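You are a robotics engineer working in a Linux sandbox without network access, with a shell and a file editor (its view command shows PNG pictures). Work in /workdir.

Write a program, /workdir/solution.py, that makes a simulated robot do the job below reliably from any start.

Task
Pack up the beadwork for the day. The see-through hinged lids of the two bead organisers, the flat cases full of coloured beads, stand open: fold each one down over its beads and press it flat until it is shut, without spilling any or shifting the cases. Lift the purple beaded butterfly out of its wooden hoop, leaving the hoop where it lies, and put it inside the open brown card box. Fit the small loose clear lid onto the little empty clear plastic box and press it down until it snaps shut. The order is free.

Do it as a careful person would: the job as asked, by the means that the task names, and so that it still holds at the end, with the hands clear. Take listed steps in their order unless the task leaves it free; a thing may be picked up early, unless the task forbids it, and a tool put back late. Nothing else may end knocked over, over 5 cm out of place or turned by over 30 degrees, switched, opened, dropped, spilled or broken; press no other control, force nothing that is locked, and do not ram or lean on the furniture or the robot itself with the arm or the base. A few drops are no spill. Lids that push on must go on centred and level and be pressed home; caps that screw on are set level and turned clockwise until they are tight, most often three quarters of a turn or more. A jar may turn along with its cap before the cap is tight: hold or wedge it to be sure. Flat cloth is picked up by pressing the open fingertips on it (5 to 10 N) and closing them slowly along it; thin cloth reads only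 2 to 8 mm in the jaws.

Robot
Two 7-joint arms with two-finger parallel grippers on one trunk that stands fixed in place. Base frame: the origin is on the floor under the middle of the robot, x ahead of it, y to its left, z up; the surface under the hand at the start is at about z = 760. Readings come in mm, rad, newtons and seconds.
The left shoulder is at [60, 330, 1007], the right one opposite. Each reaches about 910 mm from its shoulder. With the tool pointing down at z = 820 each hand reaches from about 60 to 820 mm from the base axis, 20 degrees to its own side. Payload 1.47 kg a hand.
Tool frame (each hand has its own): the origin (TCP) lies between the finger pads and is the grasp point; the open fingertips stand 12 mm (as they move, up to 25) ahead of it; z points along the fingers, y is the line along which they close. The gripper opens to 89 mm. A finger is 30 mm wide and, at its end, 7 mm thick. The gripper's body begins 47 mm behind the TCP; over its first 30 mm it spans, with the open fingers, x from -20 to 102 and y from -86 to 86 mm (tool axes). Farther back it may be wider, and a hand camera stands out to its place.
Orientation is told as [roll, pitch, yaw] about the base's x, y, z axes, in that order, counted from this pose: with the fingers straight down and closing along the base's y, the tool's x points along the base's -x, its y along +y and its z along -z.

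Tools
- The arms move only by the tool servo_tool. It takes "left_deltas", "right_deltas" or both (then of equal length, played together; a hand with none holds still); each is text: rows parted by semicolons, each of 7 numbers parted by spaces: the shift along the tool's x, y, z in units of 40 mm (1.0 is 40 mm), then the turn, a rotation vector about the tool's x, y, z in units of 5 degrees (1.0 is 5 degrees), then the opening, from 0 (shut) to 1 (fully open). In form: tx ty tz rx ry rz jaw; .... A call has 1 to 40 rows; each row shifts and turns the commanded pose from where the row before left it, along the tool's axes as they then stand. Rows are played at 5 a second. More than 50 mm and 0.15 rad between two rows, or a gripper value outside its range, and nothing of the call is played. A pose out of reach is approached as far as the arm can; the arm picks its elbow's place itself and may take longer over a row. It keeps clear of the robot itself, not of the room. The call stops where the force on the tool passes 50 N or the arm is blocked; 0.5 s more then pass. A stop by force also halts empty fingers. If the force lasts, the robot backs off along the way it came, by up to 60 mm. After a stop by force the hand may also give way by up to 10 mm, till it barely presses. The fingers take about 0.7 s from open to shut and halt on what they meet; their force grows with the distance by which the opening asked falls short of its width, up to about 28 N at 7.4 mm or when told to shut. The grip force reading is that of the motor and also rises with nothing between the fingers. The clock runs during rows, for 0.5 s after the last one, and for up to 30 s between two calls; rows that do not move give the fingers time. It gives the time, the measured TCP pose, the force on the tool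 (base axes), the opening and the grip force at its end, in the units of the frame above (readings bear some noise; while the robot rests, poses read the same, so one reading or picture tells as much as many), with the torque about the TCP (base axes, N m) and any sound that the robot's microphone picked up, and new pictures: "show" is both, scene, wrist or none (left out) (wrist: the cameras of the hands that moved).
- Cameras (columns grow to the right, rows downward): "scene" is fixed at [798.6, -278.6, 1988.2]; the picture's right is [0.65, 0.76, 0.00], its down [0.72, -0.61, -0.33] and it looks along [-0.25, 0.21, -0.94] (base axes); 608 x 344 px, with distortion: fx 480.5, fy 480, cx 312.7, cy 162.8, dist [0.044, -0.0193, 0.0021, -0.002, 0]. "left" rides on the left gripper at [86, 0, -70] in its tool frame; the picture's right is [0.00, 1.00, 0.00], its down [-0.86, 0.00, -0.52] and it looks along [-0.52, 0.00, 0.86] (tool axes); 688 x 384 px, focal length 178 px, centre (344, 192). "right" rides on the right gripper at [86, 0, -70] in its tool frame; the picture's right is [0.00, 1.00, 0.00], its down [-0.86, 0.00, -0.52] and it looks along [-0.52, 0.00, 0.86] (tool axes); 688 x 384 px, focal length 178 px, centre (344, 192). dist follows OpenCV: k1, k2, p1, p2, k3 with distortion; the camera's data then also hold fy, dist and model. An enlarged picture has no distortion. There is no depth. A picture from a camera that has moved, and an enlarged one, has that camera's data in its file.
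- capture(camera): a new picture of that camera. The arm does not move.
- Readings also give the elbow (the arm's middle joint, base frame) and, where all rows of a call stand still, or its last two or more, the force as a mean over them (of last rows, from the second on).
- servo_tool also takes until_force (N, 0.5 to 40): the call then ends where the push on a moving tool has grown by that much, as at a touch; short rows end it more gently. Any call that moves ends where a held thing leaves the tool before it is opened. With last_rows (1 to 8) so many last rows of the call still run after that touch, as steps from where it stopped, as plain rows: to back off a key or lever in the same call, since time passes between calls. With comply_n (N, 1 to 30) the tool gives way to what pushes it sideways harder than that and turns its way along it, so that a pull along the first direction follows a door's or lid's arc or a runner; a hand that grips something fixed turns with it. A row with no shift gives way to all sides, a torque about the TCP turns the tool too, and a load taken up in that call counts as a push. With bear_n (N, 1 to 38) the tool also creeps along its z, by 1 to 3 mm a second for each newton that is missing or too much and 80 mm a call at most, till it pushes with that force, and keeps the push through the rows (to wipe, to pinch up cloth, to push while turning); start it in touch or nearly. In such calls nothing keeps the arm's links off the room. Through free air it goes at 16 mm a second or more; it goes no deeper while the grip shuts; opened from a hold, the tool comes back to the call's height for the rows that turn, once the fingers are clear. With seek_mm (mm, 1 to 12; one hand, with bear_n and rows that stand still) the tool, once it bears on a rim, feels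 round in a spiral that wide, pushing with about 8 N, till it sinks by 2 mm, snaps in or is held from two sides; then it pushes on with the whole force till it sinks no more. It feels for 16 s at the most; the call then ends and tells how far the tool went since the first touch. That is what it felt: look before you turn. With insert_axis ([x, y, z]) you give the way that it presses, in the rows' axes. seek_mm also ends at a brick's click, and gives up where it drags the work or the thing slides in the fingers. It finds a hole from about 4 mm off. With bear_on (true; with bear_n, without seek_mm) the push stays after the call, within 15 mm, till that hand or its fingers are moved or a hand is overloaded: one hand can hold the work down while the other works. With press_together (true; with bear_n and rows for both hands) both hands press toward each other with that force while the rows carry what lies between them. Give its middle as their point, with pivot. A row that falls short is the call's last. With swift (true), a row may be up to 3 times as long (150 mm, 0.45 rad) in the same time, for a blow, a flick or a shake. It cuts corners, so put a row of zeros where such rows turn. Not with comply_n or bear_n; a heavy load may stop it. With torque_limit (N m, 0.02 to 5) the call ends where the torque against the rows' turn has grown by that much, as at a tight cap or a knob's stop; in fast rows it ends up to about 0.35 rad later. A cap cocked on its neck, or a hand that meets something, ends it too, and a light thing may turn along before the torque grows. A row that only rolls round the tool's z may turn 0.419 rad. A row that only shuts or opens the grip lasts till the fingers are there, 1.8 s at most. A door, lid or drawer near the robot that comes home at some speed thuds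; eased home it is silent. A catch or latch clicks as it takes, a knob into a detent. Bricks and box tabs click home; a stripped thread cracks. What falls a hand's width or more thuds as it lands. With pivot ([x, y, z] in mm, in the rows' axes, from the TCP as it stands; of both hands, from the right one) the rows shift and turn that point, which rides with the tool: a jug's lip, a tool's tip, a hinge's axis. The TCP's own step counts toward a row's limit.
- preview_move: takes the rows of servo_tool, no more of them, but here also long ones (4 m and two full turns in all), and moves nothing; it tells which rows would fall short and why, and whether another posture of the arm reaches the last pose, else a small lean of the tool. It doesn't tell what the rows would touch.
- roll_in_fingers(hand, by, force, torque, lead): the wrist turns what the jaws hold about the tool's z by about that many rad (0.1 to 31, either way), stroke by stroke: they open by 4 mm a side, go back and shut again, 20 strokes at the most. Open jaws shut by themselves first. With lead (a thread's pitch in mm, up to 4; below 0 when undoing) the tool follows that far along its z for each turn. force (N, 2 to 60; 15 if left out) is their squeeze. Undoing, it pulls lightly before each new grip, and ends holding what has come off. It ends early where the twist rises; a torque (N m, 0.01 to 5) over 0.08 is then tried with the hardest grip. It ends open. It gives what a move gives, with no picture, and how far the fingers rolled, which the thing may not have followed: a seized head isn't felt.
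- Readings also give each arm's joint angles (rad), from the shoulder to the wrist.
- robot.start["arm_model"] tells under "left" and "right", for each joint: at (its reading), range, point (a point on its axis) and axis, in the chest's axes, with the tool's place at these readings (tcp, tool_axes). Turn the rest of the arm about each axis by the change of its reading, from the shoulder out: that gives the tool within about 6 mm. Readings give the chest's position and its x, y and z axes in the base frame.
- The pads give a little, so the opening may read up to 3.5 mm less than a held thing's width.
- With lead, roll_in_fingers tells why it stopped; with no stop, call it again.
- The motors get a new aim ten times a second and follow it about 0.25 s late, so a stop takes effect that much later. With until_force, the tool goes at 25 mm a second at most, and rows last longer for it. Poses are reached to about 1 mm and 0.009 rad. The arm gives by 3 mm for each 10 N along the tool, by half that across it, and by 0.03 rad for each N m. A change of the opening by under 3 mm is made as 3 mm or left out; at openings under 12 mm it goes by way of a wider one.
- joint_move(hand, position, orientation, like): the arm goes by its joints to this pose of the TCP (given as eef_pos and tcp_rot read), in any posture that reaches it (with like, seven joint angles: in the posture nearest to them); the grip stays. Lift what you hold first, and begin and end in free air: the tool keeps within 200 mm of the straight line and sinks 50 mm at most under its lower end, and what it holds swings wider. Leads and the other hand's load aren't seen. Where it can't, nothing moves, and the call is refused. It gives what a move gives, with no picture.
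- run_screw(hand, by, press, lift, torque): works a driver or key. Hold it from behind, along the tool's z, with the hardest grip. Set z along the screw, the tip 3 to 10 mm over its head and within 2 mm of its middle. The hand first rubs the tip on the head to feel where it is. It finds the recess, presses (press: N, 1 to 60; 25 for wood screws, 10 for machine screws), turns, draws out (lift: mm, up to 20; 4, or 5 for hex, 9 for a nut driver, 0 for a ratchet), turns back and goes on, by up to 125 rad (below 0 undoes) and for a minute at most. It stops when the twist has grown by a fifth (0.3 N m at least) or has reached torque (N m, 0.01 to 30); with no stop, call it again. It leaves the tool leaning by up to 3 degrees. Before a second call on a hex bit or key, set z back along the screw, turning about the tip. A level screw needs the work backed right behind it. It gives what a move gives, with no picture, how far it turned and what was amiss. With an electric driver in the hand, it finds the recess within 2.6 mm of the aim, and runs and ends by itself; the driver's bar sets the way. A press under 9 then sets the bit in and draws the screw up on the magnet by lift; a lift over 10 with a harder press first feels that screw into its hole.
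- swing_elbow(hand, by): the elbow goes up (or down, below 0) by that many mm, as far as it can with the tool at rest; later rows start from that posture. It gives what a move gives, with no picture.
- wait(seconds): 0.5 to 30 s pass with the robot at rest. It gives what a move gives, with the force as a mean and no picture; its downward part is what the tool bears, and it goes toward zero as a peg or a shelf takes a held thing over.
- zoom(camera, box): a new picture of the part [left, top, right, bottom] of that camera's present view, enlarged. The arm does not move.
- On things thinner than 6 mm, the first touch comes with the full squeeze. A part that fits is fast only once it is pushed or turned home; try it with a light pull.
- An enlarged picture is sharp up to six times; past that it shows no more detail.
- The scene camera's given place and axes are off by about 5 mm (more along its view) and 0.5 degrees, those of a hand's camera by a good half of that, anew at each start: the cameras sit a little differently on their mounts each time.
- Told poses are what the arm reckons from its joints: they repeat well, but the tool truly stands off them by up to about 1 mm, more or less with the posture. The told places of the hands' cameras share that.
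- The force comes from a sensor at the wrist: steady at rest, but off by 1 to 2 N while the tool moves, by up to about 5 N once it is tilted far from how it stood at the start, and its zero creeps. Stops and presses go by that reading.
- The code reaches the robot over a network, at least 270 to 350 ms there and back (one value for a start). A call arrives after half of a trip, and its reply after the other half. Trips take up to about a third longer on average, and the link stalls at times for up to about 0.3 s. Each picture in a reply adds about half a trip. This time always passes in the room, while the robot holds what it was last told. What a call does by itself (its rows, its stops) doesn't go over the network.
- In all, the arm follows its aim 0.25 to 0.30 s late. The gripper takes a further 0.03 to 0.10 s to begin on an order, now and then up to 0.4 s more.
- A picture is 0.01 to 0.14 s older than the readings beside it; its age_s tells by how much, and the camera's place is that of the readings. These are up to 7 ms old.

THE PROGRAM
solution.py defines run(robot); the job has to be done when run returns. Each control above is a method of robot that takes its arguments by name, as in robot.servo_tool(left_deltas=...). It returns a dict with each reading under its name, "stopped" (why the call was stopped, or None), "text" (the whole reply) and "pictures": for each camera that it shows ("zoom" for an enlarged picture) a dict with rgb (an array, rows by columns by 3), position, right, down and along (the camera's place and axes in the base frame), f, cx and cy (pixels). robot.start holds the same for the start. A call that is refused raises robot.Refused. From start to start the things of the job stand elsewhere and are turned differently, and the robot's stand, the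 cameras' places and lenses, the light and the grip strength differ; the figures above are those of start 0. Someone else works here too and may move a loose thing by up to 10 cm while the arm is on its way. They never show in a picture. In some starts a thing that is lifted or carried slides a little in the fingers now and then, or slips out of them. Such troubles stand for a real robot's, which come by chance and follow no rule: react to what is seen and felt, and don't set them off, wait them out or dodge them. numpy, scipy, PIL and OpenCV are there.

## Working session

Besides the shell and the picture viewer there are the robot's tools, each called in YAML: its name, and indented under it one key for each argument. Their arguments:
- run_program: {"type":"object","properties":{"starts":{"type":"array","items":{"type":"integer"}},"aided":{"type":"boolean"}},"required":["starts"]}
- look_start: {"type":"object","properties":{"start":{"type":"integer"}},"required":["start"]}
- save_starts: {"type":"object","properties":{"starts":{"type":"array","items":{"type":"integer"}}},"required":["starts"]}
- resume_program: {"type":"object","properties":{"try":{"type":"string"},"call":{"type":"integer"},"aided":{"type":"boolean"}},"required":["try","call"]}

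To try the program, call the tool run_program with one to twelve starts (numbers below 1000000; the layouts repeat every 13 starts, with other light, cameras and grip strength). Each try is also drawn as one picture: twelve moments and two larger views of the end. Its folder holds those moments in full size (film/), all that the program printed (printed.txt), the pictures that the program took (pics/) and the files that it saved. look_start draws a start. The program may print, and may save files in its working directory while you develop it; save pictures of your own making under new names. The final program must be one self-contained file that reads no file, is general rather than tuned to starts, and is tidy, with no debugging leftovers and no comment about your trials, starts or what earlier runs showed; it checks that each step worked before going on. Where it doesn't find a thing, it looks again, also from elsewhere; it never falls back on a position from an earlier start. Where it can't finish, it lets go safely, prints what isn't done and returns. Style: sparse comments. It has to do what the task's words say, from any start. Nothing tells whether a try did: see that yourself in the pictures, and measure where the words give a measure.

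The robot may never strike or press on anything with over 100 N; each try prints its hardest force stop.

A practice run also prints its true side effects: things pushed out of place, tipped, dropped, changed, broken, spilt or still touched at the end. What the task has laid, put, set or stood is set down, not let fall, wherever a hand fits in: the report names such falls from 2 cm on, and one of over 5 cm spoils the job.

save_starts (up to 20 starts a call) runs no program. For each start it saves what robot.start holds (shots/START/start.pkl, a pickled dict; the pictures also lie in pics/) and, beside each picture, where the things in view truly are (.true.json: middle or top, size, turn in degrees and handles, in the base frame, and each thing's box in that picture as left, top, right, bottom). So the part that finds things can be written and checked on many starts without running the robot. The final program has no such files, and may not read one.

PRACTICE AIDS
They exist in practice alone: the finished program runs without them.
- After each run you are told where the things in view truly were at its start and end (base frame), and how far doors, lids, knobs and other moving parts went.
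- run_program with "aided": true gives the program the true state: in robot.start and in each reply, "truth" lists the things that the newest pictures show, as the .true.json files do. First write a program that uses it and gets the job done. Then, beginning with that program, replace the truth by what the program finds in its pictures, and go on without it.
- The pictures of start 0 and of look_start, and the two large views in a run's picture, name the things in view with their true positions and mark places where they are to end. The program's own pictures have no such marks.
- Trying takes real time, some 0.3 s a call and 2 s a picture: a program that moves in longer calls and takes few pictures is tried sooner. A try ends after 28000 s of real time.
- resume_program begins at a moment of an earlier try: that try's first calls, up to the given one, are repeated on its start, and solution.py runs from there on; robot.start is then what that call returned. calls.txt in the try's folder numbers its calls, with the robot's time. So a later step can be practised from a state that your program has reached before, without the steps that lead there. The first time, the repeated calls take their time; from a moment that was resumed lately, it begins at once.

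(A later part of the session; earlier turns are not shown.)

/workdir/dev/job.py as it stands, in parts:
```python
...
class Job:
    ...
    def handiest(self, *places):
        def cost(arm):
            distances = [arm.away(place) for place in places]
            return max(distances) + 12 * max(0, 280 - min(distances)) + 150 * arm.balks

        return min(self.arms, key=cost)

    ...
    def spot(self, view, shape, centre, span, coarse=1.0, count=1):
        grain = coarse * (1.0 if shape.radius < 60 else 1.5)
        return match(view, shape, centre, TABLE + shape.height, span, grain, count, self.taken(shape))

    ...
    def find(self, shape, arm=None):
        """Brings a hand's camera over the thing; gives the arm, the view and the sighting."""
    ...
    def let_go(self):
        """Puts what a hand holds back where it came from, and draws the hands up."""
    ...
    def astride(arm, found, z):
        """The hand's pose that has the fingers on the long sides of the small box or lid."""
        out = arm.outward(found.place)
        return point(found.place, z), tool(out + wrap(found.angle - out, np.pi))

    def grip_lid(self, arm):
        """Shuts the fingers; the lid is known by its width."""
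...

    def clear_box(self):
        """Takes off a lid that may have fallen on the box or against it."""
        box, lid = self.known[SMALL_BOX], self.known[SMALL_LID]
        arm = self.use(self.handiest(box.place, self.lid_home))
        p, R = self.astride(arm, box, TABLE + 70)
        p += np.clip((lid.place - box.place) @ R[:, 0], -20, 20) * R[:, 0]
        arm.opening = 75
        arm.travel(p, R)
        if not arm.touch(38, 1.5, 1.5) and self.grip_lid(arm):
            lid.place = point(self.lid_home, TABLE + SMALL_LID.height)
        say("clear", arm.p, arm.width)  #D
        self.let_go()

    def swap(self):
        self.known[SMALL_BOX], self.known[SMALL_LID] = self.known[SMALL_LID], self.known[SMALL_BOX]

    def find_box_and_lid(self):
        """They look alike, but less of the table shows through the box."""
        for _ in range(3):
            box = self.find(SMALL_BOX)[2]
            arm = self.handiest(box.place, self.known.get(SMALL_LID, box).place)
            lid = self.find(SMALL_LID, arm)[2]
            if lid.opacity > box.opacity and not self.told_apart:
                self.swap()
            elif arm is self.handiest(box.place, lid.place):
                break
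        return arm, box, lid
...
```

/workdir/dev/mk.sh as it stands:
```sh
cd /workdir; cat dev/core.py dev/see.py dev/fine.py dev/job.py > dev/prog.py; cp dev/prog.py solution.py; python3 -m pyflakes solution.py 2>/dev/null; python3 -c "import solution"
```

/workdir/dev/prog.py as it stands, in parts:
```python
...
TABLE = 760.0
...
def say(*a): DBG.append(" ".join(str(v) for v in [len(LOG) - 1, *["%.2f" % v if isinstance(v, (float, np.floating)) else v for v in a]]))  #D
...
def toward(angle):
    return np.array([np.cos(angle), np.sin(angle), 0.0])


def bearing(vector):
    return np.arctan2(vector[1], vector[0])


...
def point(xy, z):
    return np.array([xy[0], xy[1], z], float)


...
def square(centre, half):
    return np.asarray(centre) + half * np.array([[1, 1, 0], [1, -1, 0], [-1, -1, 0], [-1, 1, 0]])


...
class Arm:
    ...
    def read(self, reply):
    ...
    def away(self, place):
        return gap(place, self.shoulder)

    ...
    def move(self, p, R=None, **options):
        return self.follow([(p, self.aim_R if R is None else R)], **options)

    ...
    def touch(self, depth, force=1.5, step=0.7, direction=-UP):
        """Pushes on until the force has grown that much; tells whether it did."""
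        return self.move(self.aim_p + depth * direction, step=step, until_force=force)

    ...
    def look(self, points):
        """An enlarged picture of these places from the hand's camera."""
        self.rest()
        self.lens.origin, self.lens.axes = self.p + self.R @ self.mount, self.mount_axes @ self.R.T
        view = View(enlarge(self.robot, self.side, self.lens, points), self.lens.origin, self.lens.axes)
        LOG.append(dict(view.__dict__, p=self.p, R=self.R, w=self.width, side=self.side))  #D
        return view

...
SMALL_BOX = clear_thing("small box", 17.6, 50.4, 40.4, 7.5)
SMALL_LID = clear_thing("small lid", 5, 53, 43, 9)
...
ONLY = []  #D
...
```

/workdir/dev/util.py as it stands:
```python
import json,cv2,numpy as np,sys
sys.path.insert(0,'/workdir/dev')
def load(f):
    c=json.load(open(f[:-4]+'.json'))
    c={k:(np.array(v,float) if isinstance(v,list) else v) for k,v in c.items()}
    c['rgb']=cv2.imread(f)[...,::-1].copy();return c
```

```bash
cd /workdir && cat dev/core.py dev/see.py
```

```text
"""Packs up the beadwork: shuts both organisers, boxes the butterfly, snaps the small lid on."""
from contextlib import suppress
from functools import partial
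from itertools import product

import cv2
import numpy as np
from scipy.ndimage import gaussian_filter1d, map_coordinates
from scipy.optimize import least_squares, minimize
from scipy.spatial.transform import Rotation

UP = np.array([0.0, 0.0, 1.0])
FLIP = np.diag([-1.0, 1.0, -1.0])
TABLE = 760.0
CRUISE = TABLE + 220
TRIES = 8
rad = np.radians
import pickle  #D
LOG = []  #D
np.set_printoptions(precision=1, suppress=True, linewidth=200)  #D
DBG = []  #D
JOINTS = []  #D
def say(*a): DBG.append(" ".join(str(v) for v in [len(LOG) - 1, *["%.2f" % v if isinstance(v, (float, np.floating)) else v for v in a]]))  #D
def show(p): return np.r_[p.p, np.degrees(Rotation.from_matrix(p.R).as_euler("xyz"))]  #D


class Failed(Exception):
    pass


# ---------------------------------------------------------------- geometry

def turn(vector):
    return Rotation.from_rotvec(vector).as_matrix()


def spin(angle):
    return turn(angle * UP)


def toward(angle):
    return np.array([np.cos(angle), np.sin(angle), 0.0])


def bearing(vector):
    return np.arctan2(vector[1], vector[0])


def wrap(angle, period=2 * np.pi):
    return (angle + period / 2) % period - period / 2


def gap(a, b):
    return np.hypot(a[0] - b[0], a[1] - b[1])


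def point(xy, z):
    return np.array([xy[0], xy[1], z], float)


def tool(heading, lean=0.0):
    """Fingers down, camera on the side of heading, fingertips leaning that way."""
    return spin(heading) @ turn([0, -lean, 0]) @ spin(np.pi) @ FLIP


def tip_length(opening):
    return np.interp(opening, [0, 22, 40, 53, 67, 89], [24.8, 25.5, 24.2, 22.6, 19.5, 12.2])


# ---------------------------------------------------------------- pictures

class View:
    """A picture and the camera that took it."""

    def __init__(self, picture, origin=None, axes=None):
        self.rgb = picture["rgb"]
        self.origin = np.array(picture["position"], float) if origin is None else origin
        self.axes = np.array([picture[k] for k in ("right", "down", "along")], float) if axes is None else axes
        self.focal = np.array([picture["f"], picture.get("fy", picture["f"])], float)
        self.centre = np.array([picture["cx"], picture["cy"]], float)
        self.dist = picture.get("dist")

    def project(self, points):
        d = (np.asarray(points, float) - self.origin) @ self.axes.T
        depth = np.maximum(d[..., 2], 1e-3)
        x, y = d[..., 0] / depth, d[..., 1] / depth
        if self.dist is not None:
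            k1, k2, p1, p2, k3 = self.dist
            r2 = np.minimum(x * x + y * y, 2.0)
            k = 1 + r2 * (k1 + r2 * (k2 + r2 * k3))
            x, y = (x * k + 2 * p1 * x * y + p2 * (r2 + 2 * x * x),
                    y * k + 2 * p2 * x * y + p1 * (r2 + 2 * y * y))
        return np.stack([x, y], -1) * self.focal + self.centre

    def sample(self, points, image=None):
        """Values of the picture at these places; NaN outside it."""
        image = self.rgb.astype(np.float32) if image is None else image
        uv = np.clip(self.project(points) - 0.5, -9, 9999).astype(np.float32)
        return cv2.remap(image, uv[..., 0], uv[..., 1], cv2.INTER_LINEAR,
                         borderMode=cv2.BORDER_CONSTANT, borderValue=(np.nan,) * 4)


def enlarge(robot, camera, view, points):
    """Zooms on the part of the view that holds these places."""
    size = np.array(view.rgb.shape[1::-1], float)
    uv = np.clip(view.project(points), 0, size)
    low, high = uv.min(0), uv.max(0)
    half = size / 2 * np.clip(((high - low) / size).max(), 1 / 6, 1)
    middle = np.clip((low + high) / 2, half, size - half)
    box = np.round(np.r_[middle - half, middle + half]).astype(int).tolist()
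    return robot.zoom(camera=camera, box=box)["pictures"]["zoom"]


def square(centre, half):
    return np.asarray(centre) + half * np.array([[1, 1, 0], [1, -1, 0], [-1, -1, 0], [-1, 1, 0]])


# ---------------------------------------------------------------- arms

class Arm:
    def __init__(self, robot, side):
        self.robot, self.side = robot, side
        self.sign = 1 if side == "left" else -1
        self.shoulder = np.add(robot.start["chest position"], robot.start["arm_model"][side]["point"][0])
        self.opening, self.snapped, self.balks, self.source = 89.0, False, 0, None
        self.read(robot.start)
        self.resync()
        self.lens = View(robot.start["pictures"][side])
        self.mount = self.R.T @ (self.lens.origin - self.p)
        self.mount_axes = self.lens.axes @ self.R
        self.calibrated = self.parked = False

    def read(self, reply):
        self.reply = reply
        self.p = np.array(reply[self.side + "_eef_pos"], float)
        self.R = Rotation.from_euler("xyz", reply[self.side + "_tcp_rot"]).as_matrix() @ FLIP
        self.width = reply[self.side + "_width"]
        self.joints = np.array(reply[self.side + "_joint angles"])
        self.holding = reply[self.side + "_gripper_force"] > 3 and self.width > 4
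        JOINTS.append((len(LOG) - 1, self.side, self.p, self.R, self.joints, reply["time_s"], self.width, reply[self.side + "_gripper_force"]))  #D
        self.snapped |= "snap" in str(reply.get("heard"))
        if reply.get("heard"): say("heard", reply["heard"])  #D

    def resync(self):
        self.aim_p, self.aim_R = self.p.copy(), self.R.copy()

    def outward(self, place):
        return bearing(place - self.shoulder)

    def away(self, place):
        return gap(place, self.shoulder)

    def reaches(self, p, R, margin=10.0):
        v = p - 247 * R[:, 2] - self.shoulder
        along = v @ R[:, 2]
        return np.hypot(np.linalg.norm(v - along * R[:, 2]) - 76, along) <= 640 - margin

    def within_reach(self, p, R, margin=10.0):
        for _ in range(200):
            if self.reaches(p, R, margin):
                break
            p = p - 3 * toward(self.outward(p))
        return p, R

    def rows(self, way, step, angle):
        p, R, rows = self.aim_p, self.aim_R, []
        for goal, goal_R in way:
            twist = Rotation.from_matrix(R.T @ goal_R).as_rotvec()
            n = max(1, int(np.ceil(max(np.linalg.norm(goal - p) / step, np.linalg.norm(twist) / angle))))
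            for _ in range(n):
                rows.append([*(R.T @ (goal - p) / n / 40), *(np.degrees(twist / n) / 5), self.opening / 89])
                R = R @ turn(twist / n)
            p = np.array(goal, float)
        return rows, p, R

    def text(self, rows):
        return {self.side + "_deltas": "; ".join(" ".join("%.5f" % v for v in row) for row in rows)}

    def follow(self, way, step=45.0, angle=0.14, **options):
        """Goes through these poses; tells whether something stopped it on the way."""
        self.parked = False
        rows, self.aim_p, self.aim_R = self.rows(way, step, angle)
        for i in range(0, len(rows), 40):
            self.read(self.robot.servo_tool(**self.text(rows[i:i + 40]), **options))
            if self.reply["stopped"] or "out of reach" in self.reply["text"]:
                if "as much as" not in self.reply["text"]: say("STOP", self.side, self.reply["stopped"], self.p, [l[:200] for l in self.reply["text"].split("\n") if "out of reach" in l])  #D
                self.resync()
                return bool(self.reply["stopped"])
        return False

    def move(self, p, R=None, **options):
        return self.follow([(p, self.aim_R if R is None else R)], **options)

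    def settle(self, p, R, **options):
        """Moves, then takes out what the arm fell short by."""
        for _ in range(3):
            self.move(p, R, **options)
            self.rest()
            self.aim_p = self.p.copy()
            if np.linalg.norm(self.p - p) < 0.45:
                return

    def rest(self):
        for _ in range(4):
            before = self.p
            self.read(self.robot.wait(seconds=0.5))
            if np.linalg.norm(self.p - before) < 0.4:
                return

    def touch(self, depth, force=1.5, step=0.7, direction=-UP):
        """Pushes on until the force has grown that much; tells whether it did."""
        return self.move(self.aim_p + depth * direction, step=step, until_force=force)

    def grip(self, opening, stages=1):
        rows = [[0] * 6 + [w / 89] for w in np.linspace(self.opening, opening, stages + 1)[1:]]
        self.opening = opening
        self.read(self.robot.servo_tool(**self.text(rows + rows[-1:])))

    def arc(self, start, end):
        """A way round the shoulder that does not wind up the wrist."""
        ends = []
        for p, R in (start, end):
            out, heading = self.outward(p), bearing(R[:, 0])
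            slant = Rotation.from_matrix(tool(heading).T @ R).as_rotvec()
            ends.append(np.r_[self.away(p), out, p[2], wrap(heading - out), slant])
        change = np.abs(ends[1] - ends[0])
        return [self.within_reach(point(self.shoulder + r * toward(out), z), tool(out + heading) @ turn(slant), 3)
                for r, out, z, heading, *slant in np.linspace(*ends, 2 + int(change[1] / 0.3 + change[3] / 0.5))]

    def route(self, p, R):
        """Up, across above everything, and down to the pose."""
        start = self.within_reach(point(self.aim_p, max(self.aim_p[2], CRUISE)), self.aim_R)
        end = self.within_reach(point(p, max(p[2], CRUISE)), R)
        return self.arc(start, end) + [(p, R)]

    def can(self, way):
        rows = self.rows(way, 400, 1.0)[0]
        reply = self.robot.preview_move(**self.text(rows[:40]))
        if self.side + " hand would fall short" in reply: say("cannot", self.side, way[-1][0], reply["text"][:300])  #D
        return self.side + " hand would fall short" not in reply

    def posture(self, p, R):
        """Roughly the joint angles that reach the pose with the elbow up."""
        out = self.outward(p - 247 * R[:, 2])
        return [-self.sign * out, 0, 0, 2.0, 0, 1.2, self.sign * wrap(bearing(R[:, 0]) - out)]

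    def wound(self):
        return abs(self.joints[0] - self.posture(self.p, self.R)[0]) > 0.9 and abs(self.joints[1]) > 0.2

    def swing(self, p, R):
        """Goes by the joints to high above the pose, which unwinds the arm."""
        z = max(p[2], CRUISE + 60)
        self.move(*self.within_reach(point(self.aim_p, max(self.aim_p[2], z)), self.aim_R))
        p, R = self.within_reach(point(p, z), R, 25)
        angles = Rotation.from_matrix(R @ FLIP).as_euler("xyz")
        say("swing", self.side, self.p, self.joints, p)  #D
        with suppress(self.robot.Refused):
            self.read(self.robot.joint_move(hand=self.side, position=p.tolist(), orientation=angles.tolist(),
                                            like=[float(a) for a in self.posture(p, R)]))
        say("swung", self.p, self.joints)  #D
        self.resync()

    def travel(self, p, R, unwind=False):
        for unwind in (unwind or self.wound(), True):
            if unwind:
                self.swing(p, R)
            self.follow(self.route(p, R))
            if np.linalg.norm(self.p - p) < 15:
                return
        self.balks += 1
        raise Failed("the %s hand did not get there" % self.side)

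    def park(self, unwind=False):
        if not self.parked:
            p = point([260, 580 * self.sign], TABLE + 360)
            self.travel(p, tool(self.outward(p)), unwind)
            self.parked = True

    def look(self, points):
        """An enlarged picture of these places from the hand's camera."""
        self.rest()
        self.lens.origin, self.lens.axes = self.p + self.R @ self.mount, self.mount_axes @ self.R.T
        view = View(enlarge(self.robot, self.side, self.lens, points), self.lens.origin, self.lens.axes)
        LOG.append(dict(view.__dict__, p=self.p, R=self.R, w=self.width, side=self.side))  #D
        return view

    def over(self, place, height):
        """A pose that holds the camera above the place."""
        heading, away = self.outward(place), self.away(place)
        R = tool(heading, rad(np.clip((away - 330) / 6, 0, 31)))
        return self.within_reach(place + height * UP - R @ self.mount + toward(heading) * max(0, 340 - away), R)

    def beside(self, place, height):
        """A pose from which the camera sees the place aslant, without the lamps' glare."""
        heading, away = self.outward(place), self.away(place)
        return self.within_reach(place + height * UP + toward(heading) * max(0, 290 - away), tool(heading))

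    def calibrate(self):
        """Corrects the camera's mount by where it shows the dark fingers against the table."""
        self.calibrated, self.opening = True, 50
        brightest, best = 0, (0.8, self.mount, self.mount_axes)
        for x, y in ((580, 420), (560, 250), (520, 60), (640, 340)):
            place = point([x, y * self.sign], CRUISE)
            self.travel(place, tool(self.outward(place)))
            self.rest()
            view = self.look(Pose(self.p, self.R).at([[15, 41, 31], [15, -41, 31], [-15, 0, 13]]))
            view.rgb = brightest = np.maximum(brightest, view.rgb)
            seen, share = fit_fingers(view, Pose(self.p, self.R), self.width)
            say("calibrate", self.side, share, self.R.T @ (seen.p - self.p))  #D
            if share > best[0]:
                best = share, seen.R.T @ (view.origin - seen.p), view.axes @ seen.R
            if share > 0.85:
                break
        _, self.mount, self.mount_axes = best


# ---------------------------------------------------------------- shapes of the things

def blur(image, sigma):
    return cv2.GaussianBlur(image, (0, 0), sigma)


def blueness(rgb):
    return np.log((rgb[..., 2] + 12) / (rgb[..., 0] + 12))


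def purpleness(rgb):
    return np.clip((np.log((rgb[..., 2] + 14) / (rgb[..., 1] + 14)) - 0.15) / 0.3, 0, 1)


def darkness(rgb):
    return -np.log(rgb.mean(-1) + 12)


def rounded(length, width, radius):
    corners = []
    for k, (su, sv) in enumerate([(1, 1), (-1, 1), (-1, -1), (1, -1)]):
        middle = np.array([su * (length / 2 - radius), sv * (width / 2 - radius)])
        corners += [middle + radius * toward(a)[:2] for a in np.linspace(k, k + 1, 7) * np.pi / 2]
    return np.array(corners + corners[:1])


def along(lines, spacing):
    """Points on these polylines, and the normals there (outward on anticlockwise ones)."""
    points, normals = [], []
    for line in lines:
        for a, b in zip(line[:-1], line[1:]):
            a, d = np.asarray(a, float), np.subtract(b, a)
            n = max(1, round(np.hypot(*d) / spacing))
            points += [a + d * (i + 0.5) / n for i in range(n)]
            normals += [np.array([d[1], -d[0]]) / np.hypot(*d)] * n
    return np.array(points), np.array(normals)


def band(outlines, near, far, spacing):
    """Points that lie between near and far outside the outlines (below 0: inside)."""
    span = np.abs(np.vstack(outlines)).max() + max(far, 0) + spacing
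    ticks = np.arange(-span, span, spacing)
    ticks -= ticks.mean()
    contours = [np.array(o, np.float32) for o in outlines]
    return np.array([(u, v) for u in ticks for v in ticks
                     if near <= -max(cv2.pointPolygonTest(c, (u, v), True) for c in contours) <= far])


class Shape:
    """A thing as seen from above: its edges, and a colour that sets it off."""

    def __init__(self, name, height, period, least, lines, colour, more, less, weight):
        self.name, self.height, self.period, self.least = name, height, period, least
        self.edge, normals = along(lines, 1.5)
        self.slant = np.arctan2(normals[:, 1], normals[:, 0])
        self.colour, self.more, self.less, self.weight = colour, more, less, weight
        self.radius = np.linalg.norm(np.vstack([self.edge, more, less]), axis=1).max()

    def terms(self, angle):
        """For each layer of a plan: the points to read and their weights."""
        R, n = spin(angle)[:2, :2].T, len(self.edge)
        weights = np.r_[np.full(len(self.more), 1 / len(self.more)), np.full(len(self.less), -1 / len(self.less))]
        return [(self.edge @ R, np.cos(2 * (self.slant + angle)) / n),
                (self.edge @ R, np.sin(2 * (self.slant + angle)) / n),
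                (np.vstack([self.more, self.less]) @ R, self.weight * weights)]


def organiser(name, columns, rows, knuckle):
    u, v = columns * 15, rows * 15
    lines = [rounded(2 * u + 3, 2 * v + 3, 9)]
    lines += [[(x, -v), (x, v)] for x in range(30 - u, u, 30)] + [[(-u, y), (u, y)] for y in range(30 - v, v, 30)]
    rim = [rounded(2 * u + 4, 2 * v + 4, 9)]
    shape = Shape(name, 23, np.pi, 0.66, lines, darkness, band(rim, 4, 10, 3), band(rim, -6, 0, 3), 0.15)
    shape.outline, shape.width, shape.knuckle = rim, 2 * v + 4, knuckle
    return shape


def clear_thing(name, height, *size):
    outline = [rounded(*size)]
    shape = Shape(name, height, np.pi, 0.9, outline, blueness, band(outline, -99, -2, 2), band(outline, 3, 12, 2), 1.0)
    shape.outline = outline
    return shape


WING = np.array([(15, 8), (18.5, 13), (22.5, 25), (24.5, 40), (24, 51), (21.5, 59.5), (15, 64), (7, 61.5), (0, 56),
                 (-8, 46), (-14, 37), (-20, 38), (-30, 33), (-40, 28.5), (-45, 27.5), (-59, 31.5), (-63, 29.5),
                 (-63, 25), (-57, 21.5), (-49, 18.5), (-43, 13), (-34, 2), (-25, 2.7), (-10, 5), (0, 6), (15, 8)])
WINGS = [WING, WING[::-1] * [1, -1]]
FEELER = np.array([62.0, -5.0])
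LID_DEPTH = 5.0
CARD_RIM = [rounded(148, 128, 1)]

ORGANISERS = [organiser("long organiser", 8, 3, 68), organiser("wide organiser", 6, 4, 55)]
BUTTERFLY = Shape("butterfly", 16, 2 * np.pi, 0.95, WINGS, purpleness,
                  band(WINGS, -99, -1, 2), band(WINGS, 1, 12, 2), 1.0)
CARD_BOX = Shape("card box", 35, np.pi, 0.6, CARD_RIM, darkness,
                 band(CARD_RIM, -12, -2, 3), band(CARD_RIM, -99, -30, 3), 0.5)
SMALL_BOX = clear_thing("small box", 17.6, 50.4, 40.4, 7.5)
SMALL_LID = clear_thing("small lid", 5, 53, 43, 9)


# ---------------------------------------------------------------- finding them

class Sighting:
    def __init__(self, place, angle, score):
        self.place, self.angle, self.score = place, angle, score

    def pose(self):
        return Pose(self.place, spin(self.angle))


def plan(view, shape, centre, z, half, grain):
    """The view redrawn from above at height z, as layers: edge direction (two) and colour."""
    ticks = np.arange(-round(half / grain), round(half / grain) + 1) * grain
    x, y = np.meshgrid(centre[0] + ticks, centre[1] + ticks)
    depth = np.linalg.norm(point(centre, z) - view.origin)
    smooth = blur(view.rgb.astype(np.float32), max(0.3, 0.4 * grain * view.focal[0] / depth))
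    rgb = view.sample(np.dstack([x, y, np.full_like(x, z)]), smooth)
    seen = cv2.erode(np.isfinite(rgb[..., 0]).astype(np.uint8), np.ones((3, 3)))
    if seen.sum() < 50:
        return None
    rgb = np.where(np.isfinite(rgb), rgb, np.nanmedian(rgb, (0, 1))).astype(np.float32)
    level = np.log(rgb + 25)
    gx, gy = (cv2.Scharr(level, -1, *d, scale=1 / 32) * seen[..., None] for d in ((1, 0), (0, 1)))
    xx, yy, xy = (blur((a * b).mean(2), 0.8) for a, b in ((gx, gx), (gy, gy), (gx, gy)))
    strength = xx + yy + 0.025 ** 2
    return [(xx - yy) / strength, 2 * xy / strength, shape.colour(rgb).astype(np.float32)]


def match(view, shape, centre, z, span, grain, count=1, taken=()):
    """The best fits of the shape within span of centre, off the outlines that are taken."""
    pad, reach = int(shape.radius / grain) + 2, int(span / grain)
    layers = plan(view, shape, centre, z, (pad + reach) * grain, grain)
    if layers is None:
        return []
    angles = np.linspace(0, shape.period, int(shape.period * shape.radius / max(1.5 * grain, 3)), endpoint=False)
    scores = []
    for angle in angles:
        total = 0
        for layer, (points, weights) in zip(layers, shape.terms(angle)):
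            kernel = np.zeros((2 * pad + 1,) * 2, np.float32)
            cells = np.round(points / grain).astype(int) + pad
            np.add.at(kernel, (cells[:, 1], cells[:, 0]), weights)
            total = total + cv2.matchTemplate(layer, kernel, cv2.TM_CCORR)
        scores.append(total)
    best, turned = np.max(scores, 0), np.argmax(scores, 0)
    for outline in taken:
        cv2.fillPoly(best, [np.round((outline - centre[:2]) / grain + reach).astype(np.int32)], -9)

    def misfit(pose):
        total = 0.0
        for layer, (points, weights) in zip(layers, shape.terms(pose[2] / shape.radius)):
            cells = (points + pose[:2]) / grain + pad + reach
            total -= map_coordinates(layer, cells.T[::-1], order=1, mode="nearest") @ weights
        return total

    found = []
    for _ in range(count):
        row, column = np.unravel_index(best.argmax(), best.shape)
        if best[row, column] < 0:
            break
        guess = np.array([(column - reach) * grain, (row - reach) * grain, angles[turned[row, column]] * shape.radius])
        fit = minimize(misfit, guess, method="Nelder-Mead", options={
            "initial_simplex": guess + grain * np.vstack([np.zeros(3), np.eye(3)]), "xatol": 0.03, "fatol": 1e-4})
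        place = point(centre[:2] + fit.x[:2], z)
        if all(cv2.pointPolygonTest(o.astype(np.float32), place[:2].tolist(), False) < 0 for o in taken):
            found.append(Sighting(place, fit.x[2] / shape.radius, -fit.fun))
        cv2.circle(best, (int(column), int(row)), int(0.8 * shape.radius / grain), -9, -1)
    return sorted(found, key=lambda s: -s.score)
```

```bash
cd /workdir && cat dev/fine.py dev/inj.py dev/dv.py dev/t16.py dev/summ2.py
```

```text
# ---------------------------------------------------------------- fitting outlines closely

def fit_edges(views, layer, model, guess, spread, searches, contrast):
    """Moves a model's edges onto the steps where the layer falls off outward.

    model(x, view) gives points, outward normals and tangents. Returns x and the share of points that fit.
    """
    x, guess = np.array(guess, float), np.array(guess, float)
    images = [layer(blur(v.rgb.astype(np.float32), 0.7)).astype(np.float32) for v in views]
    for search in searches:
        offsets, width = np.arange(-search - 1, search + 1.01, 0.1), 2 + search
        goals = []
        for view, image in zip(views, images):
            points, normals, tangents = model(x, view)
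            profile = view.sample(points[:, None] + offsets[:, None] * normals[:, None], image)
            fall = np.nan_to_num(-gaussian_filter1d(profile, width, axis=1, order=1))[:, 10:-10] * width * 2.5
            best = fall.argmax(1)
            good = (fall.max(1) > contrast) & (best > 0) & (best < fall.shape[1] - 1)
            pixels = view.project(points + offsets[10 + best, None] * normals)
            run = view.project(points + tangents) - view.project(points)
            across = run[:, ::-1] * [1, -1] / np.linalg.norm(run, axis=1, keepdims=True)
            scale = np.linalg.norm(points - view.origin, axis=1) / view.focal[0]
            goals.append((view, pixels, across * scale[:, None], good))

        def gaps(x):
            return np.concatenate([((v.project(model(x, v)[0]) - pixels) * across).sum(1)[good]
                                   for v, pixels, across, good in goals])

        def residuals(x):
            g = gaps(x) / (0.2 * search)
            return np.r_[np.sign(g) * np.sqrt(np.log1p(g * g)) * 0.5, (x - guess) / spread]

        x = least_squares(residuals, x, x_scale=spread).x
    return x, (np.abs(gaps(x)) < 0.5 * searches[-1]).sum() / sum(len(g[3]) for g in goals)


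class Pose:
    def __init__(self, p, R):
        self.p, self.R = p, R

    def at(self, points):
        return self.p + np.asarray(points, float) @ self.R.T

    def moved(self, x):
        """Shifted by x[:3] mm and turned by x[3:] degrees, along its own axes."""
        return Pose(self.at(x[:3]), self.R @ turn(rad(x[3:])))

    def local(self, other):
        return Pose(self.R.T @ (other.p - self.p), self.R.T @ other.R)

    def hand(self, held):
        """Where a hand must be for what it holds to have this pose."""
        R = self.R @ held.R.T
        return self.p - R @ held.p, R


def fit_flat(views, layer, outlines, pose, spread, searches, contrast, keep=None):
    """The pose of a flat thing from its outline, which blur may swell a little."""
    points, normals = (np.c_[a, np.zeros(len(a))] for a in along(outlines, 1.2))
    if keep:
        kept = keep(points, normals)
        points, normals = points[kept], normals[kept]

    def model(x, _):
        new = pose.moved(x[:6])
        return new.at(points + x[6] * normals), normals @ new.R.T, np.cross(UP, normals) @ new.R.T

    x, share = fit_edges(views, layer, model, np.zeros(7), np.r_[spread, 0.3], searches, contrast)
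    return pose.moved(x[:6]), share


def finger_edges(opening):
    tip, half = tip_length(opening) - 1.9, opening / 2
    edges = []
    for s in (1, -1):
        edges += [((15.3, s * (half + t), tip), (0, 0, 1), (0, 1, 0)) for t in np.linspace(3, 6, 10)]
        edges += [((15.3, s * (half + 7.3), tip - t), (0, s, 0), (0, 0, 1)) for t in np.linspace(3, 14, 14)]
        edges += [((t, s * half, tip), (0, -s, 0), (1, 0, 0)) for t in np.linspace(-9, 9, 14)]
    return [np.array(a, float) for a in zip(*edges)]


def fit_fingers(view, hand, opening):
    """Where the fingers truly are, as the view shows them."""
    points, normals, tangents = finger_edges(opening)
    pivot = (view.origin - hand.p) @ hand.R
    camera = Pose(view.origin, hand.R)

    def model(x, _):
        new = camera.moved(x)
        return new.at(points - pivot), normals @ new.R.T, tangents @ new.R.T

    x, share = fit_edges([view], darkness, model, np.zeros(6), np.array([3, 3, 3, 0.3, 0.3, 0.3]),
                         (7, 4, 2, 0.8, 0.5), 0.2)
    seen = camera.moved(x)
    return Pose(seen.at(-pivot), seen.R), share


def fit_butterfly(views, pose, spread):
    def purple(rgb):
        return np.clip(np.log((rgb[..., 2] + 14) / (rgb[..., 1] + 14)), 0, 0.6)

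    return fit_flat(views, purple, WINGS, pose, spread, (7, 4, 2.5, 1.6), 0.1)


def fit_rim(view, shape, pose, spread=(3, 3, 0.2, 0.1, 0.1, 3), unhidden=None):
    """The top outline of a small clear thing, by the stretches that its walls do not blur."""
    def bluer(rgb):
        return (rgb[..., 2] - rgb[..., 0]) / 130

    def keep(points, normals):
        behind = ((view.origin - pose.at(points)) * (normals @ pose.R.T)).sum(1) < 0
        return behind & unhidden(points) if unhidden else behind

    return fit_flat([view], bluer, shape.outline, pose, spread, (4, 2, 1, 0.6), 0.06, keep)


def opacity(view, pose):
    """How much bluer the middle of a small clear thing is than its surroundings."""
    def level(size):
        ring = along([rounded(*size)], 2)[0]
        return np.log(np.nanmedian(view.sample(pose.at(np.c_[ring, np.zeros(len(ring))])[None])[..., 2]) + 12)

    return level((24, 16, 4)) - level((84, 74, 20))


def closing_direction(view, shape, found):
    """Away from the long side that bears the hinge's knuckles."""
    def light(d, middle):
        us = np.add.outer([middle, -middle], np.arange(-5.0, 6)).reshape(-1, 1)
        return -np.nanmean(darkness(view.sample(np.array(
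            [found.place + us * toward(found.angle) - (shape.width / 2 + v) * d for v in (2, 2.5, 3)]))))

    def evidence(d):
        return light(d, shape.knuckle) - (light(d, shape.knuckle - 22) + light(d, shape.knuckle + 22)) / 2

    sides = toward(found.angle + np.pi / 2), toward(found.angle - np.pi / 2)
    say("knuckles", *[evidence(d) for d in sides], sides[0])  #D
    return max(sides, key=lambda d: np.nan_to_num(evidence(d)) + 0.1 * d[0])

_carry = Job.carry
_count = [0, None]
def carry(self, arm, shape, way, step=20.0):
    if _count[1] is not arm.source: _count[:] = [0, arm.source]
    k = _count[0]; _count[0] += 1
    D = DROPS.get(shape.name, [])
    if D and D[0][0] == k:
        f = D.pop(0)[1]
        rows = arm.rows(way, step if k == 1 else 4, 0.09)[0]
        n = max(1, round(f * len(rows)))
        rows = rows[:n] + [(r[:6] + [(arm.width + 14) / 89]) for r in (rows[n:n + 1] or [[0] * 7])]
        arm.read(self.robot.servo_tool(**arm.text(rows))); arm.resync()
        o = arm.opening; arm.opening = arm.width; arm.grip(o, 1)
        say("DROP", k, f, arm.p, arm.width)
        arm.look(square(point(arm.p + 15 * toward(bearing(arm.R[:, 0])), TABLE + 10), 60 if shape is SMALL_LID else 120)); say("DROPVIEW")
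        way = [(arm.aim_p, arm.aim_R)]
    _carry(self, arm, shape, way, step)
Job.carry = carry
TRIES = 20
import sys,pickle,json,glob,cv2,numpy as np
sys.path.insert(0,'/workdir/dev')
from prog import *
np.set_printoptions(precision=2,suppress=True,linewidth=200)
def V(d):
    v=View.__new__(View);v.__dict__.update(d);return v
def logs():
    return {int(f.split('start')[1].split('/')[0]):pickle.load(open(f,'rb')) for f in sorted(glob.glob('/workdir/runs/019_*/log.pkl'))}
def tile(ims,cols,sc=1,out='/workdir/dev/t.png',names=None):
    ims=[np.nan_to_num(i) for i in ims];ims=[np.clip(i if i.ndim==3 else np.dstack([i]*3),0,255).astype(np.uint8) for i in ims]
    H=max(i.shape[0] for i in ims);W=max(i.shape[1] for i in ims);rows=(len(ims)+cols-1)//cols
    M=np.zeros((rows*H,cols*W,3),np.uint8)
    for k,i in enumerate(ims):
        i=np.ascontiguousarray(i)
        if names: cv2.putText(i,str(names[k]),(3,14),0,.5,(255,255,0),1)
        M[k//cols*H:k//cols*H+i.shape[0],k%cols*W:k%cols*W+i.shape[1]]=i
    cv2.imwrite(out,cv2.resize(M[...,::-1],None,fx=sc,fy=sc,interpolation=cv2.INTER_AREA if sc<1 else cv2.INTER_CUBIC))
def shot(i,cam='scene'):
    s=pickle.load(open(f'/workdir/shots/{i}/start.pkl','rb'));return View(s['pictures'][cam])
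def shot_truth(i):
    T={}
    for c in ['scene','left','right']:
        for t in json.load(open(f'/workdir/shots/{i}/pics/000_{c}.true.json'))['things']: T[t['name']+('_top' if 'top' in t else '')]=t
    return T
def rect(v,C,a,hu,hv,res,z,slope=0,grid=10,gam=1):
    us=np.arange(hu,-hu,-res);vs=np.arange(hv,-hv,-res);U,W=np.meshgrid(us,vs,indexing='ij')
    P=point(C,z)+U[...,None]*(toward(a)+slope*UP)+W[...,None]*toward(a+np.pi/2)
    w=np.nan_to_num(v.sample(P));w=np.ascontiguousarray((255*(w/255)**gam).astype(np.uint8))
    if grid:
        for k in range(-200,200,grid):
            y=int(round((hu-k)/res));x=int(round((hv-k)/res))
            o=w.copy();cv2.line(o,(0,y),(3000,y),(0,255,0),1);cv2.line(o,(x,0),(x,3000),(0,255,0),1);w=cv2.addWeighted(w,.6,o,.4,0)
            cv2.putText(w,str(k),(2,y-2),0,.4,(255,255,0),1);cv2.putText(w,str(k),(x+2,12),0,.4,(255,255,0),1)
    return w
LAY={0:(50,-50,306,87,149,312,259,69),1:(0,-50,335,-69,-35,302,291,-11),2:(0,0,336,-181,-19,377,292,-80),3:(50,-100,288,-244,39,408,25,169),4:(0,-50,329,-144,-176,272,135,109),5:(0,-50,378,173,138,288,-65,66),6:(0,-50,343,26,66,344,301,30),7:(0,0,345,-226,-172,315,328,-166),8:(0,0,246,-23,45,363,282,-126),9:(0,-50,234,-58,59,306,295,177),10:(0,-100,212,-161,104,322,100,-176),11:(50,-100,447,-126,90,309,129,-158),12:(0,-50,377,-219,34,285,175,-151)}
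def true(s):
    dx,dy,a,b,c,d,e,f=LAY[s%13]
    return {'long organiser':(698+dx,-22+dy,137),'wide organiser':(677+dx,192+dy,47),'butterfly':(785.5+dx,67+dy,-20),'card box':(d,e,f),'small box':(a,b,c),'small lid':(430+dx,-110+dy,-90)}
SHAPES=ORGANISERS+[BUTTERFLY,CARD_BOX,SMALL_BOX,SMALL_LID]
def report(v,s,sh,centre,span,grain,count=3):
    f=match(v,sh,np.array(centre,float),760+sh.height,span,grain,count);t=true(s)[sh.name]
    hit=[k for k,x in enumerate(f) if np.hypot(*(x.place[:2]-t[:2]))<22]
    oth=[x for k,x in enumerate(f) if k not in hit]
    o='%.2f'%oth[0].score if oth else '-'
    if oth and (not hit or hit[0]>0): o+='@%d,%d'%tuple(oth[0].place[:2])
    if not hit: return 'MISS/'+o
    x=f[hit[0]];return '%.2f/%s e%.0f,%.0f,%.0f'%(x.score,o,*(x.place[:2]-t[:2]),np.degrees(wrap(x.angle-rad(t[2]),sh.period)))
def draw(v,P,sc=2,im=None,col=(255,0,0)):
    im=cv2.resize(v.rgb,None,fx=sc,fy=sc,interpolation=cv2.INTER_CUBIC) if im is None else im
    for u in v.project(P): cv2.circle(im,(int(round((u[0]*sc-.5)*16)),int(round((u[1]*sc-.5)*16))),14,col,-1,cv2.LINE_AA,4)
    return im
def rel(a,b): return np.r_[a.R.T@(b.p-a.p),np.degrees(Rotation.from_matrix(a.R.T@b.R).as_rotvec())]
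from util import load
MA=np.array([[0,1,0],[-0.8563,0,-0.5165],[-0.5165,0,0.8563]]);MO=np.array([86.2,0,-69.5])
def old(f,cal=None):
    v=View(load(f));R=Rotation.from_matrix(v.axes.T@MA).as_matrix();h=Pose(v.origin-R@MO,R)
    if cal is not None: v.origin=h.at(cal[0]);v.axes=cal[1]@R.T
    return v,h
def calib(v,h,w):
    f,sh=fit_fingers(v,h,w);print('cal',rel(h,f),sh);return f.R.T@(v.origin-f.p),v.axes@f.R
def outline3(o,pose,th=0): 
    P=along(o,1.2)[0];P=np.c_[P,0*P[:,0]-th];return pose.at(P)
def pr(tag,p,sh): print(tag,p.p,np.degrees(Rotation.from_matrix(p.R).as_euler('xyz')),'%.2f'%sh)
def L(run): return pickle.load(open(glob.glob(f'/workdir/runs/{run}*/log.pkl')[0],'rb'))
def LV(run,idx,cols=3,sc=.8):
    g=L(run);tile([g[i]['rgb'] for i in idx],cols,sc,names=idx);return g
from dv import *
for r in (110,111):
    g=L('033_start%d'%r);box=None
    for l in open('/workdir/runs/033_start%d/dbg.txt'%r):
        if 'genuine small box' in l:
            a=[float(x) for x in l[l.index('[')+1:l.index(']')].split()];box=Sighting(np.array(a[:3]),rad(a[5]),1)
        if 'DROPVIEW' in l:
            i=int(l.split()[0]);v=V(g[i])
            b=match(v,SMALL_BOX,box.place,777.6,20,1.0)[0]
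            p,sh=fit_rim(v,SMALL_BOX,b.pose())
            out='%d:%d box d%.1f s%.2f r%.2f'%(r,i,gap(b.place,box.place),b.score,sh)
            tk=[box.place[:2]+1.1*SMALL_BOX.outline[0]@spin(box.angle)[:2,:2].T]
            for z in (765,772):
              for f in match(v,SMALL_LID,box.place,z,70,1.0,3,tk)[:1]:
                h=bearing(g[i]['R'][:,0]);ang=h+wrap(box.angle-h,np.pi)
                d=(f.place-box.place)@spin(ang)
                out+=' | z%d u%.0f v%.0f a%.0f s%.2f r%.2f'%(z,d[0],d[1],np.degrees(wrap(f.angle-ang,np.pi)),f.score,fit_rim(v,SMALL_LID,f.pose())[1])
            print(out)
import sys,glob,re
for d in sorted(glob.glob(f'/workdir/runs/{sys.argv[1]}_*'),key=lambda s:int(s.split('start')[1])):
    print('==',d[-12:])
    for l in open(d+'/dbg.txt'):
        if re.search(sys.argv[2],l): print('  ',l.rstrip()[:230])
```

```bash
cd /workdir && python3 - <<'EOF'
import re
s=open('dev/job.py').read()
old=s[s.index("    def clear_box(self):"):s.index("    def swap(self):")]
new='''    def clear_box(self):
        """Frees a lid that may have fallen on the box or against it."""
        arm, _, box = self.find(SMALL_BOX, self.handiest(self.known[SMALL_BOX].place, self.lid_home))
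        seen = self.spot(arm.look(square(box.place, 85)), SMALL_LID, box.place, 60, count=3)
        lid = next((s for s in seen if s.score > 0.45), None)
        say("clear sees", *["%s %.2f" % (s.place - box.place, s.score) for s in seen])  #D
        p, R = self.astride(arm, box, TABLE + 70)
        if lid:
            self.known[SMALL_LID] = lid
        offset = point(self.known[SMALL_LID].place - box.place, 0)
        if lid and abs(offset @ R[:, 1]) > 8:
            # It lies aside: the shut fingers dip into the box and draw that away.
            arm.opening = 0
            arm.move(p, R)
            if not arm.touch(38, 1.5, 1.5):
                arm.touch(42, 4, 4, -toward(bearing(offset)))
                box.place = point(arm.p, box.place[2])
        else:
            arm.opening = 75
            arm.move(p + np.clip(offset @ R[:, 0], -20, 20) * R[:, 0], R)
            if not arm.touch(38, 1.5, 1.5) and self.grip_lid(arm):
                self.known[SMALL_LID].place = point(self.lid_home, TABLE + SMALL_LID.height)
        say("clear", arm.p, arm.width)  #D
        self.let_go()

'''
s=s.replace(old,new)
open('dev/job.py','w').write(s)
EOF
sh dev/mk.sh
grep -n "DROP\|FAILED\|clear" runs/033_start110/dbg.txt | head -60; ls runs | tail -5
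```

```text
26:6 DROP 2 0.30 [330.8   2.5 822.6] 33.50
27:7 DROPVIEW
29:7 FAILED the small lid slipped out
31:7 clear [334.7   7.7 790.9] 43.30
45:12 DROP 2 0.45 [333.1  10.3 820.6] 33.50
46:13 DROPVIEW
48:13 FAILED the small lid slipped out
50:13 clear [335.3   9.3 790.9] 43.30
64:18 DROP 2 0.60 [335.9  17.7 817.7] 33.50
65:19 DROPVIEW
67:19 FAILED the small lid slipped out
69:19 clear [339.   16.8 790.6] 43.30
87:26 DROP 2 0.80 [338.5  24.2 816.2] 33.50
88:27 DROPVIEW
90:27 FAILED the small lid slipped out
92:27 clear [340.8  23.7 791.3] 43.70
106:32 DROP 2 1.00 [340.7  31.9 814.4] 33.50
107:33 DROPVIEW
109:33 FAILED the small lid slipped out
111:33 clear [344.2  30.3 790.6] 42.90
121:36 DROP 1 1.00 [323.6 -12.4 827.9] 33.50
122:37 DROPVIEW
124:37 FAILED the small lid slipped out
126:37 clear [334.3   9.  790.7] 43.30
136:40 DROP 1 0.85 [335.2 -26.8 827.5] 33.50
137:41 DROPVIEW
139:41 FAILED the small lid slipped out
141:41 clear [334.1   9.  791.5] 40.60
159:48 DROP 2 0.15 [328.1  -1.3 824.6] 33.50
160:49 DROPVIEW
162:49 FAILED the small lid slipped out
164:49 clear [336.3  11.1 797.6] 44.50
217:77 FAILED the small lid is not to be seen
270:105 FAILED the small lid is not to be seen
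323:133 FAILED the small lid is not to be seen
376:161 FAILED the small lid is not to be seen
431:189 FAILED the small lid is not to be seen
484:217 FAILED the small lid is not to be seen
537:245 FAILED the small lid is not to be seen
590:273 FAILED the small lid is not to be seen
643:301 FAILED the small lid is not to be seen
696:329 FAILED the small lid is not to be seen
755:359 FAILED the small lid is not to be seen
810:387 FAILED the small lid is not to be seen
030_start5
031_start104
032_start5
033_start110
033_start111
```

```bash
cd /workdir && sed -i 's/^TRIES = 20/TRIES = 9/' dev/inj.py && cat dev/prog.py dev/inj.py > solution.py && cat >> solution.py <<'EOF'
ONLY[:]=['small lid']
DROPS={'small lid':[(2,0.15),(2,0.08),(2,0.22),(1,0.93),(2,0.15),(2,0.5),(1,0.8)]}
EOF
python3 -c "import solution"
```

```text
(no output)
```

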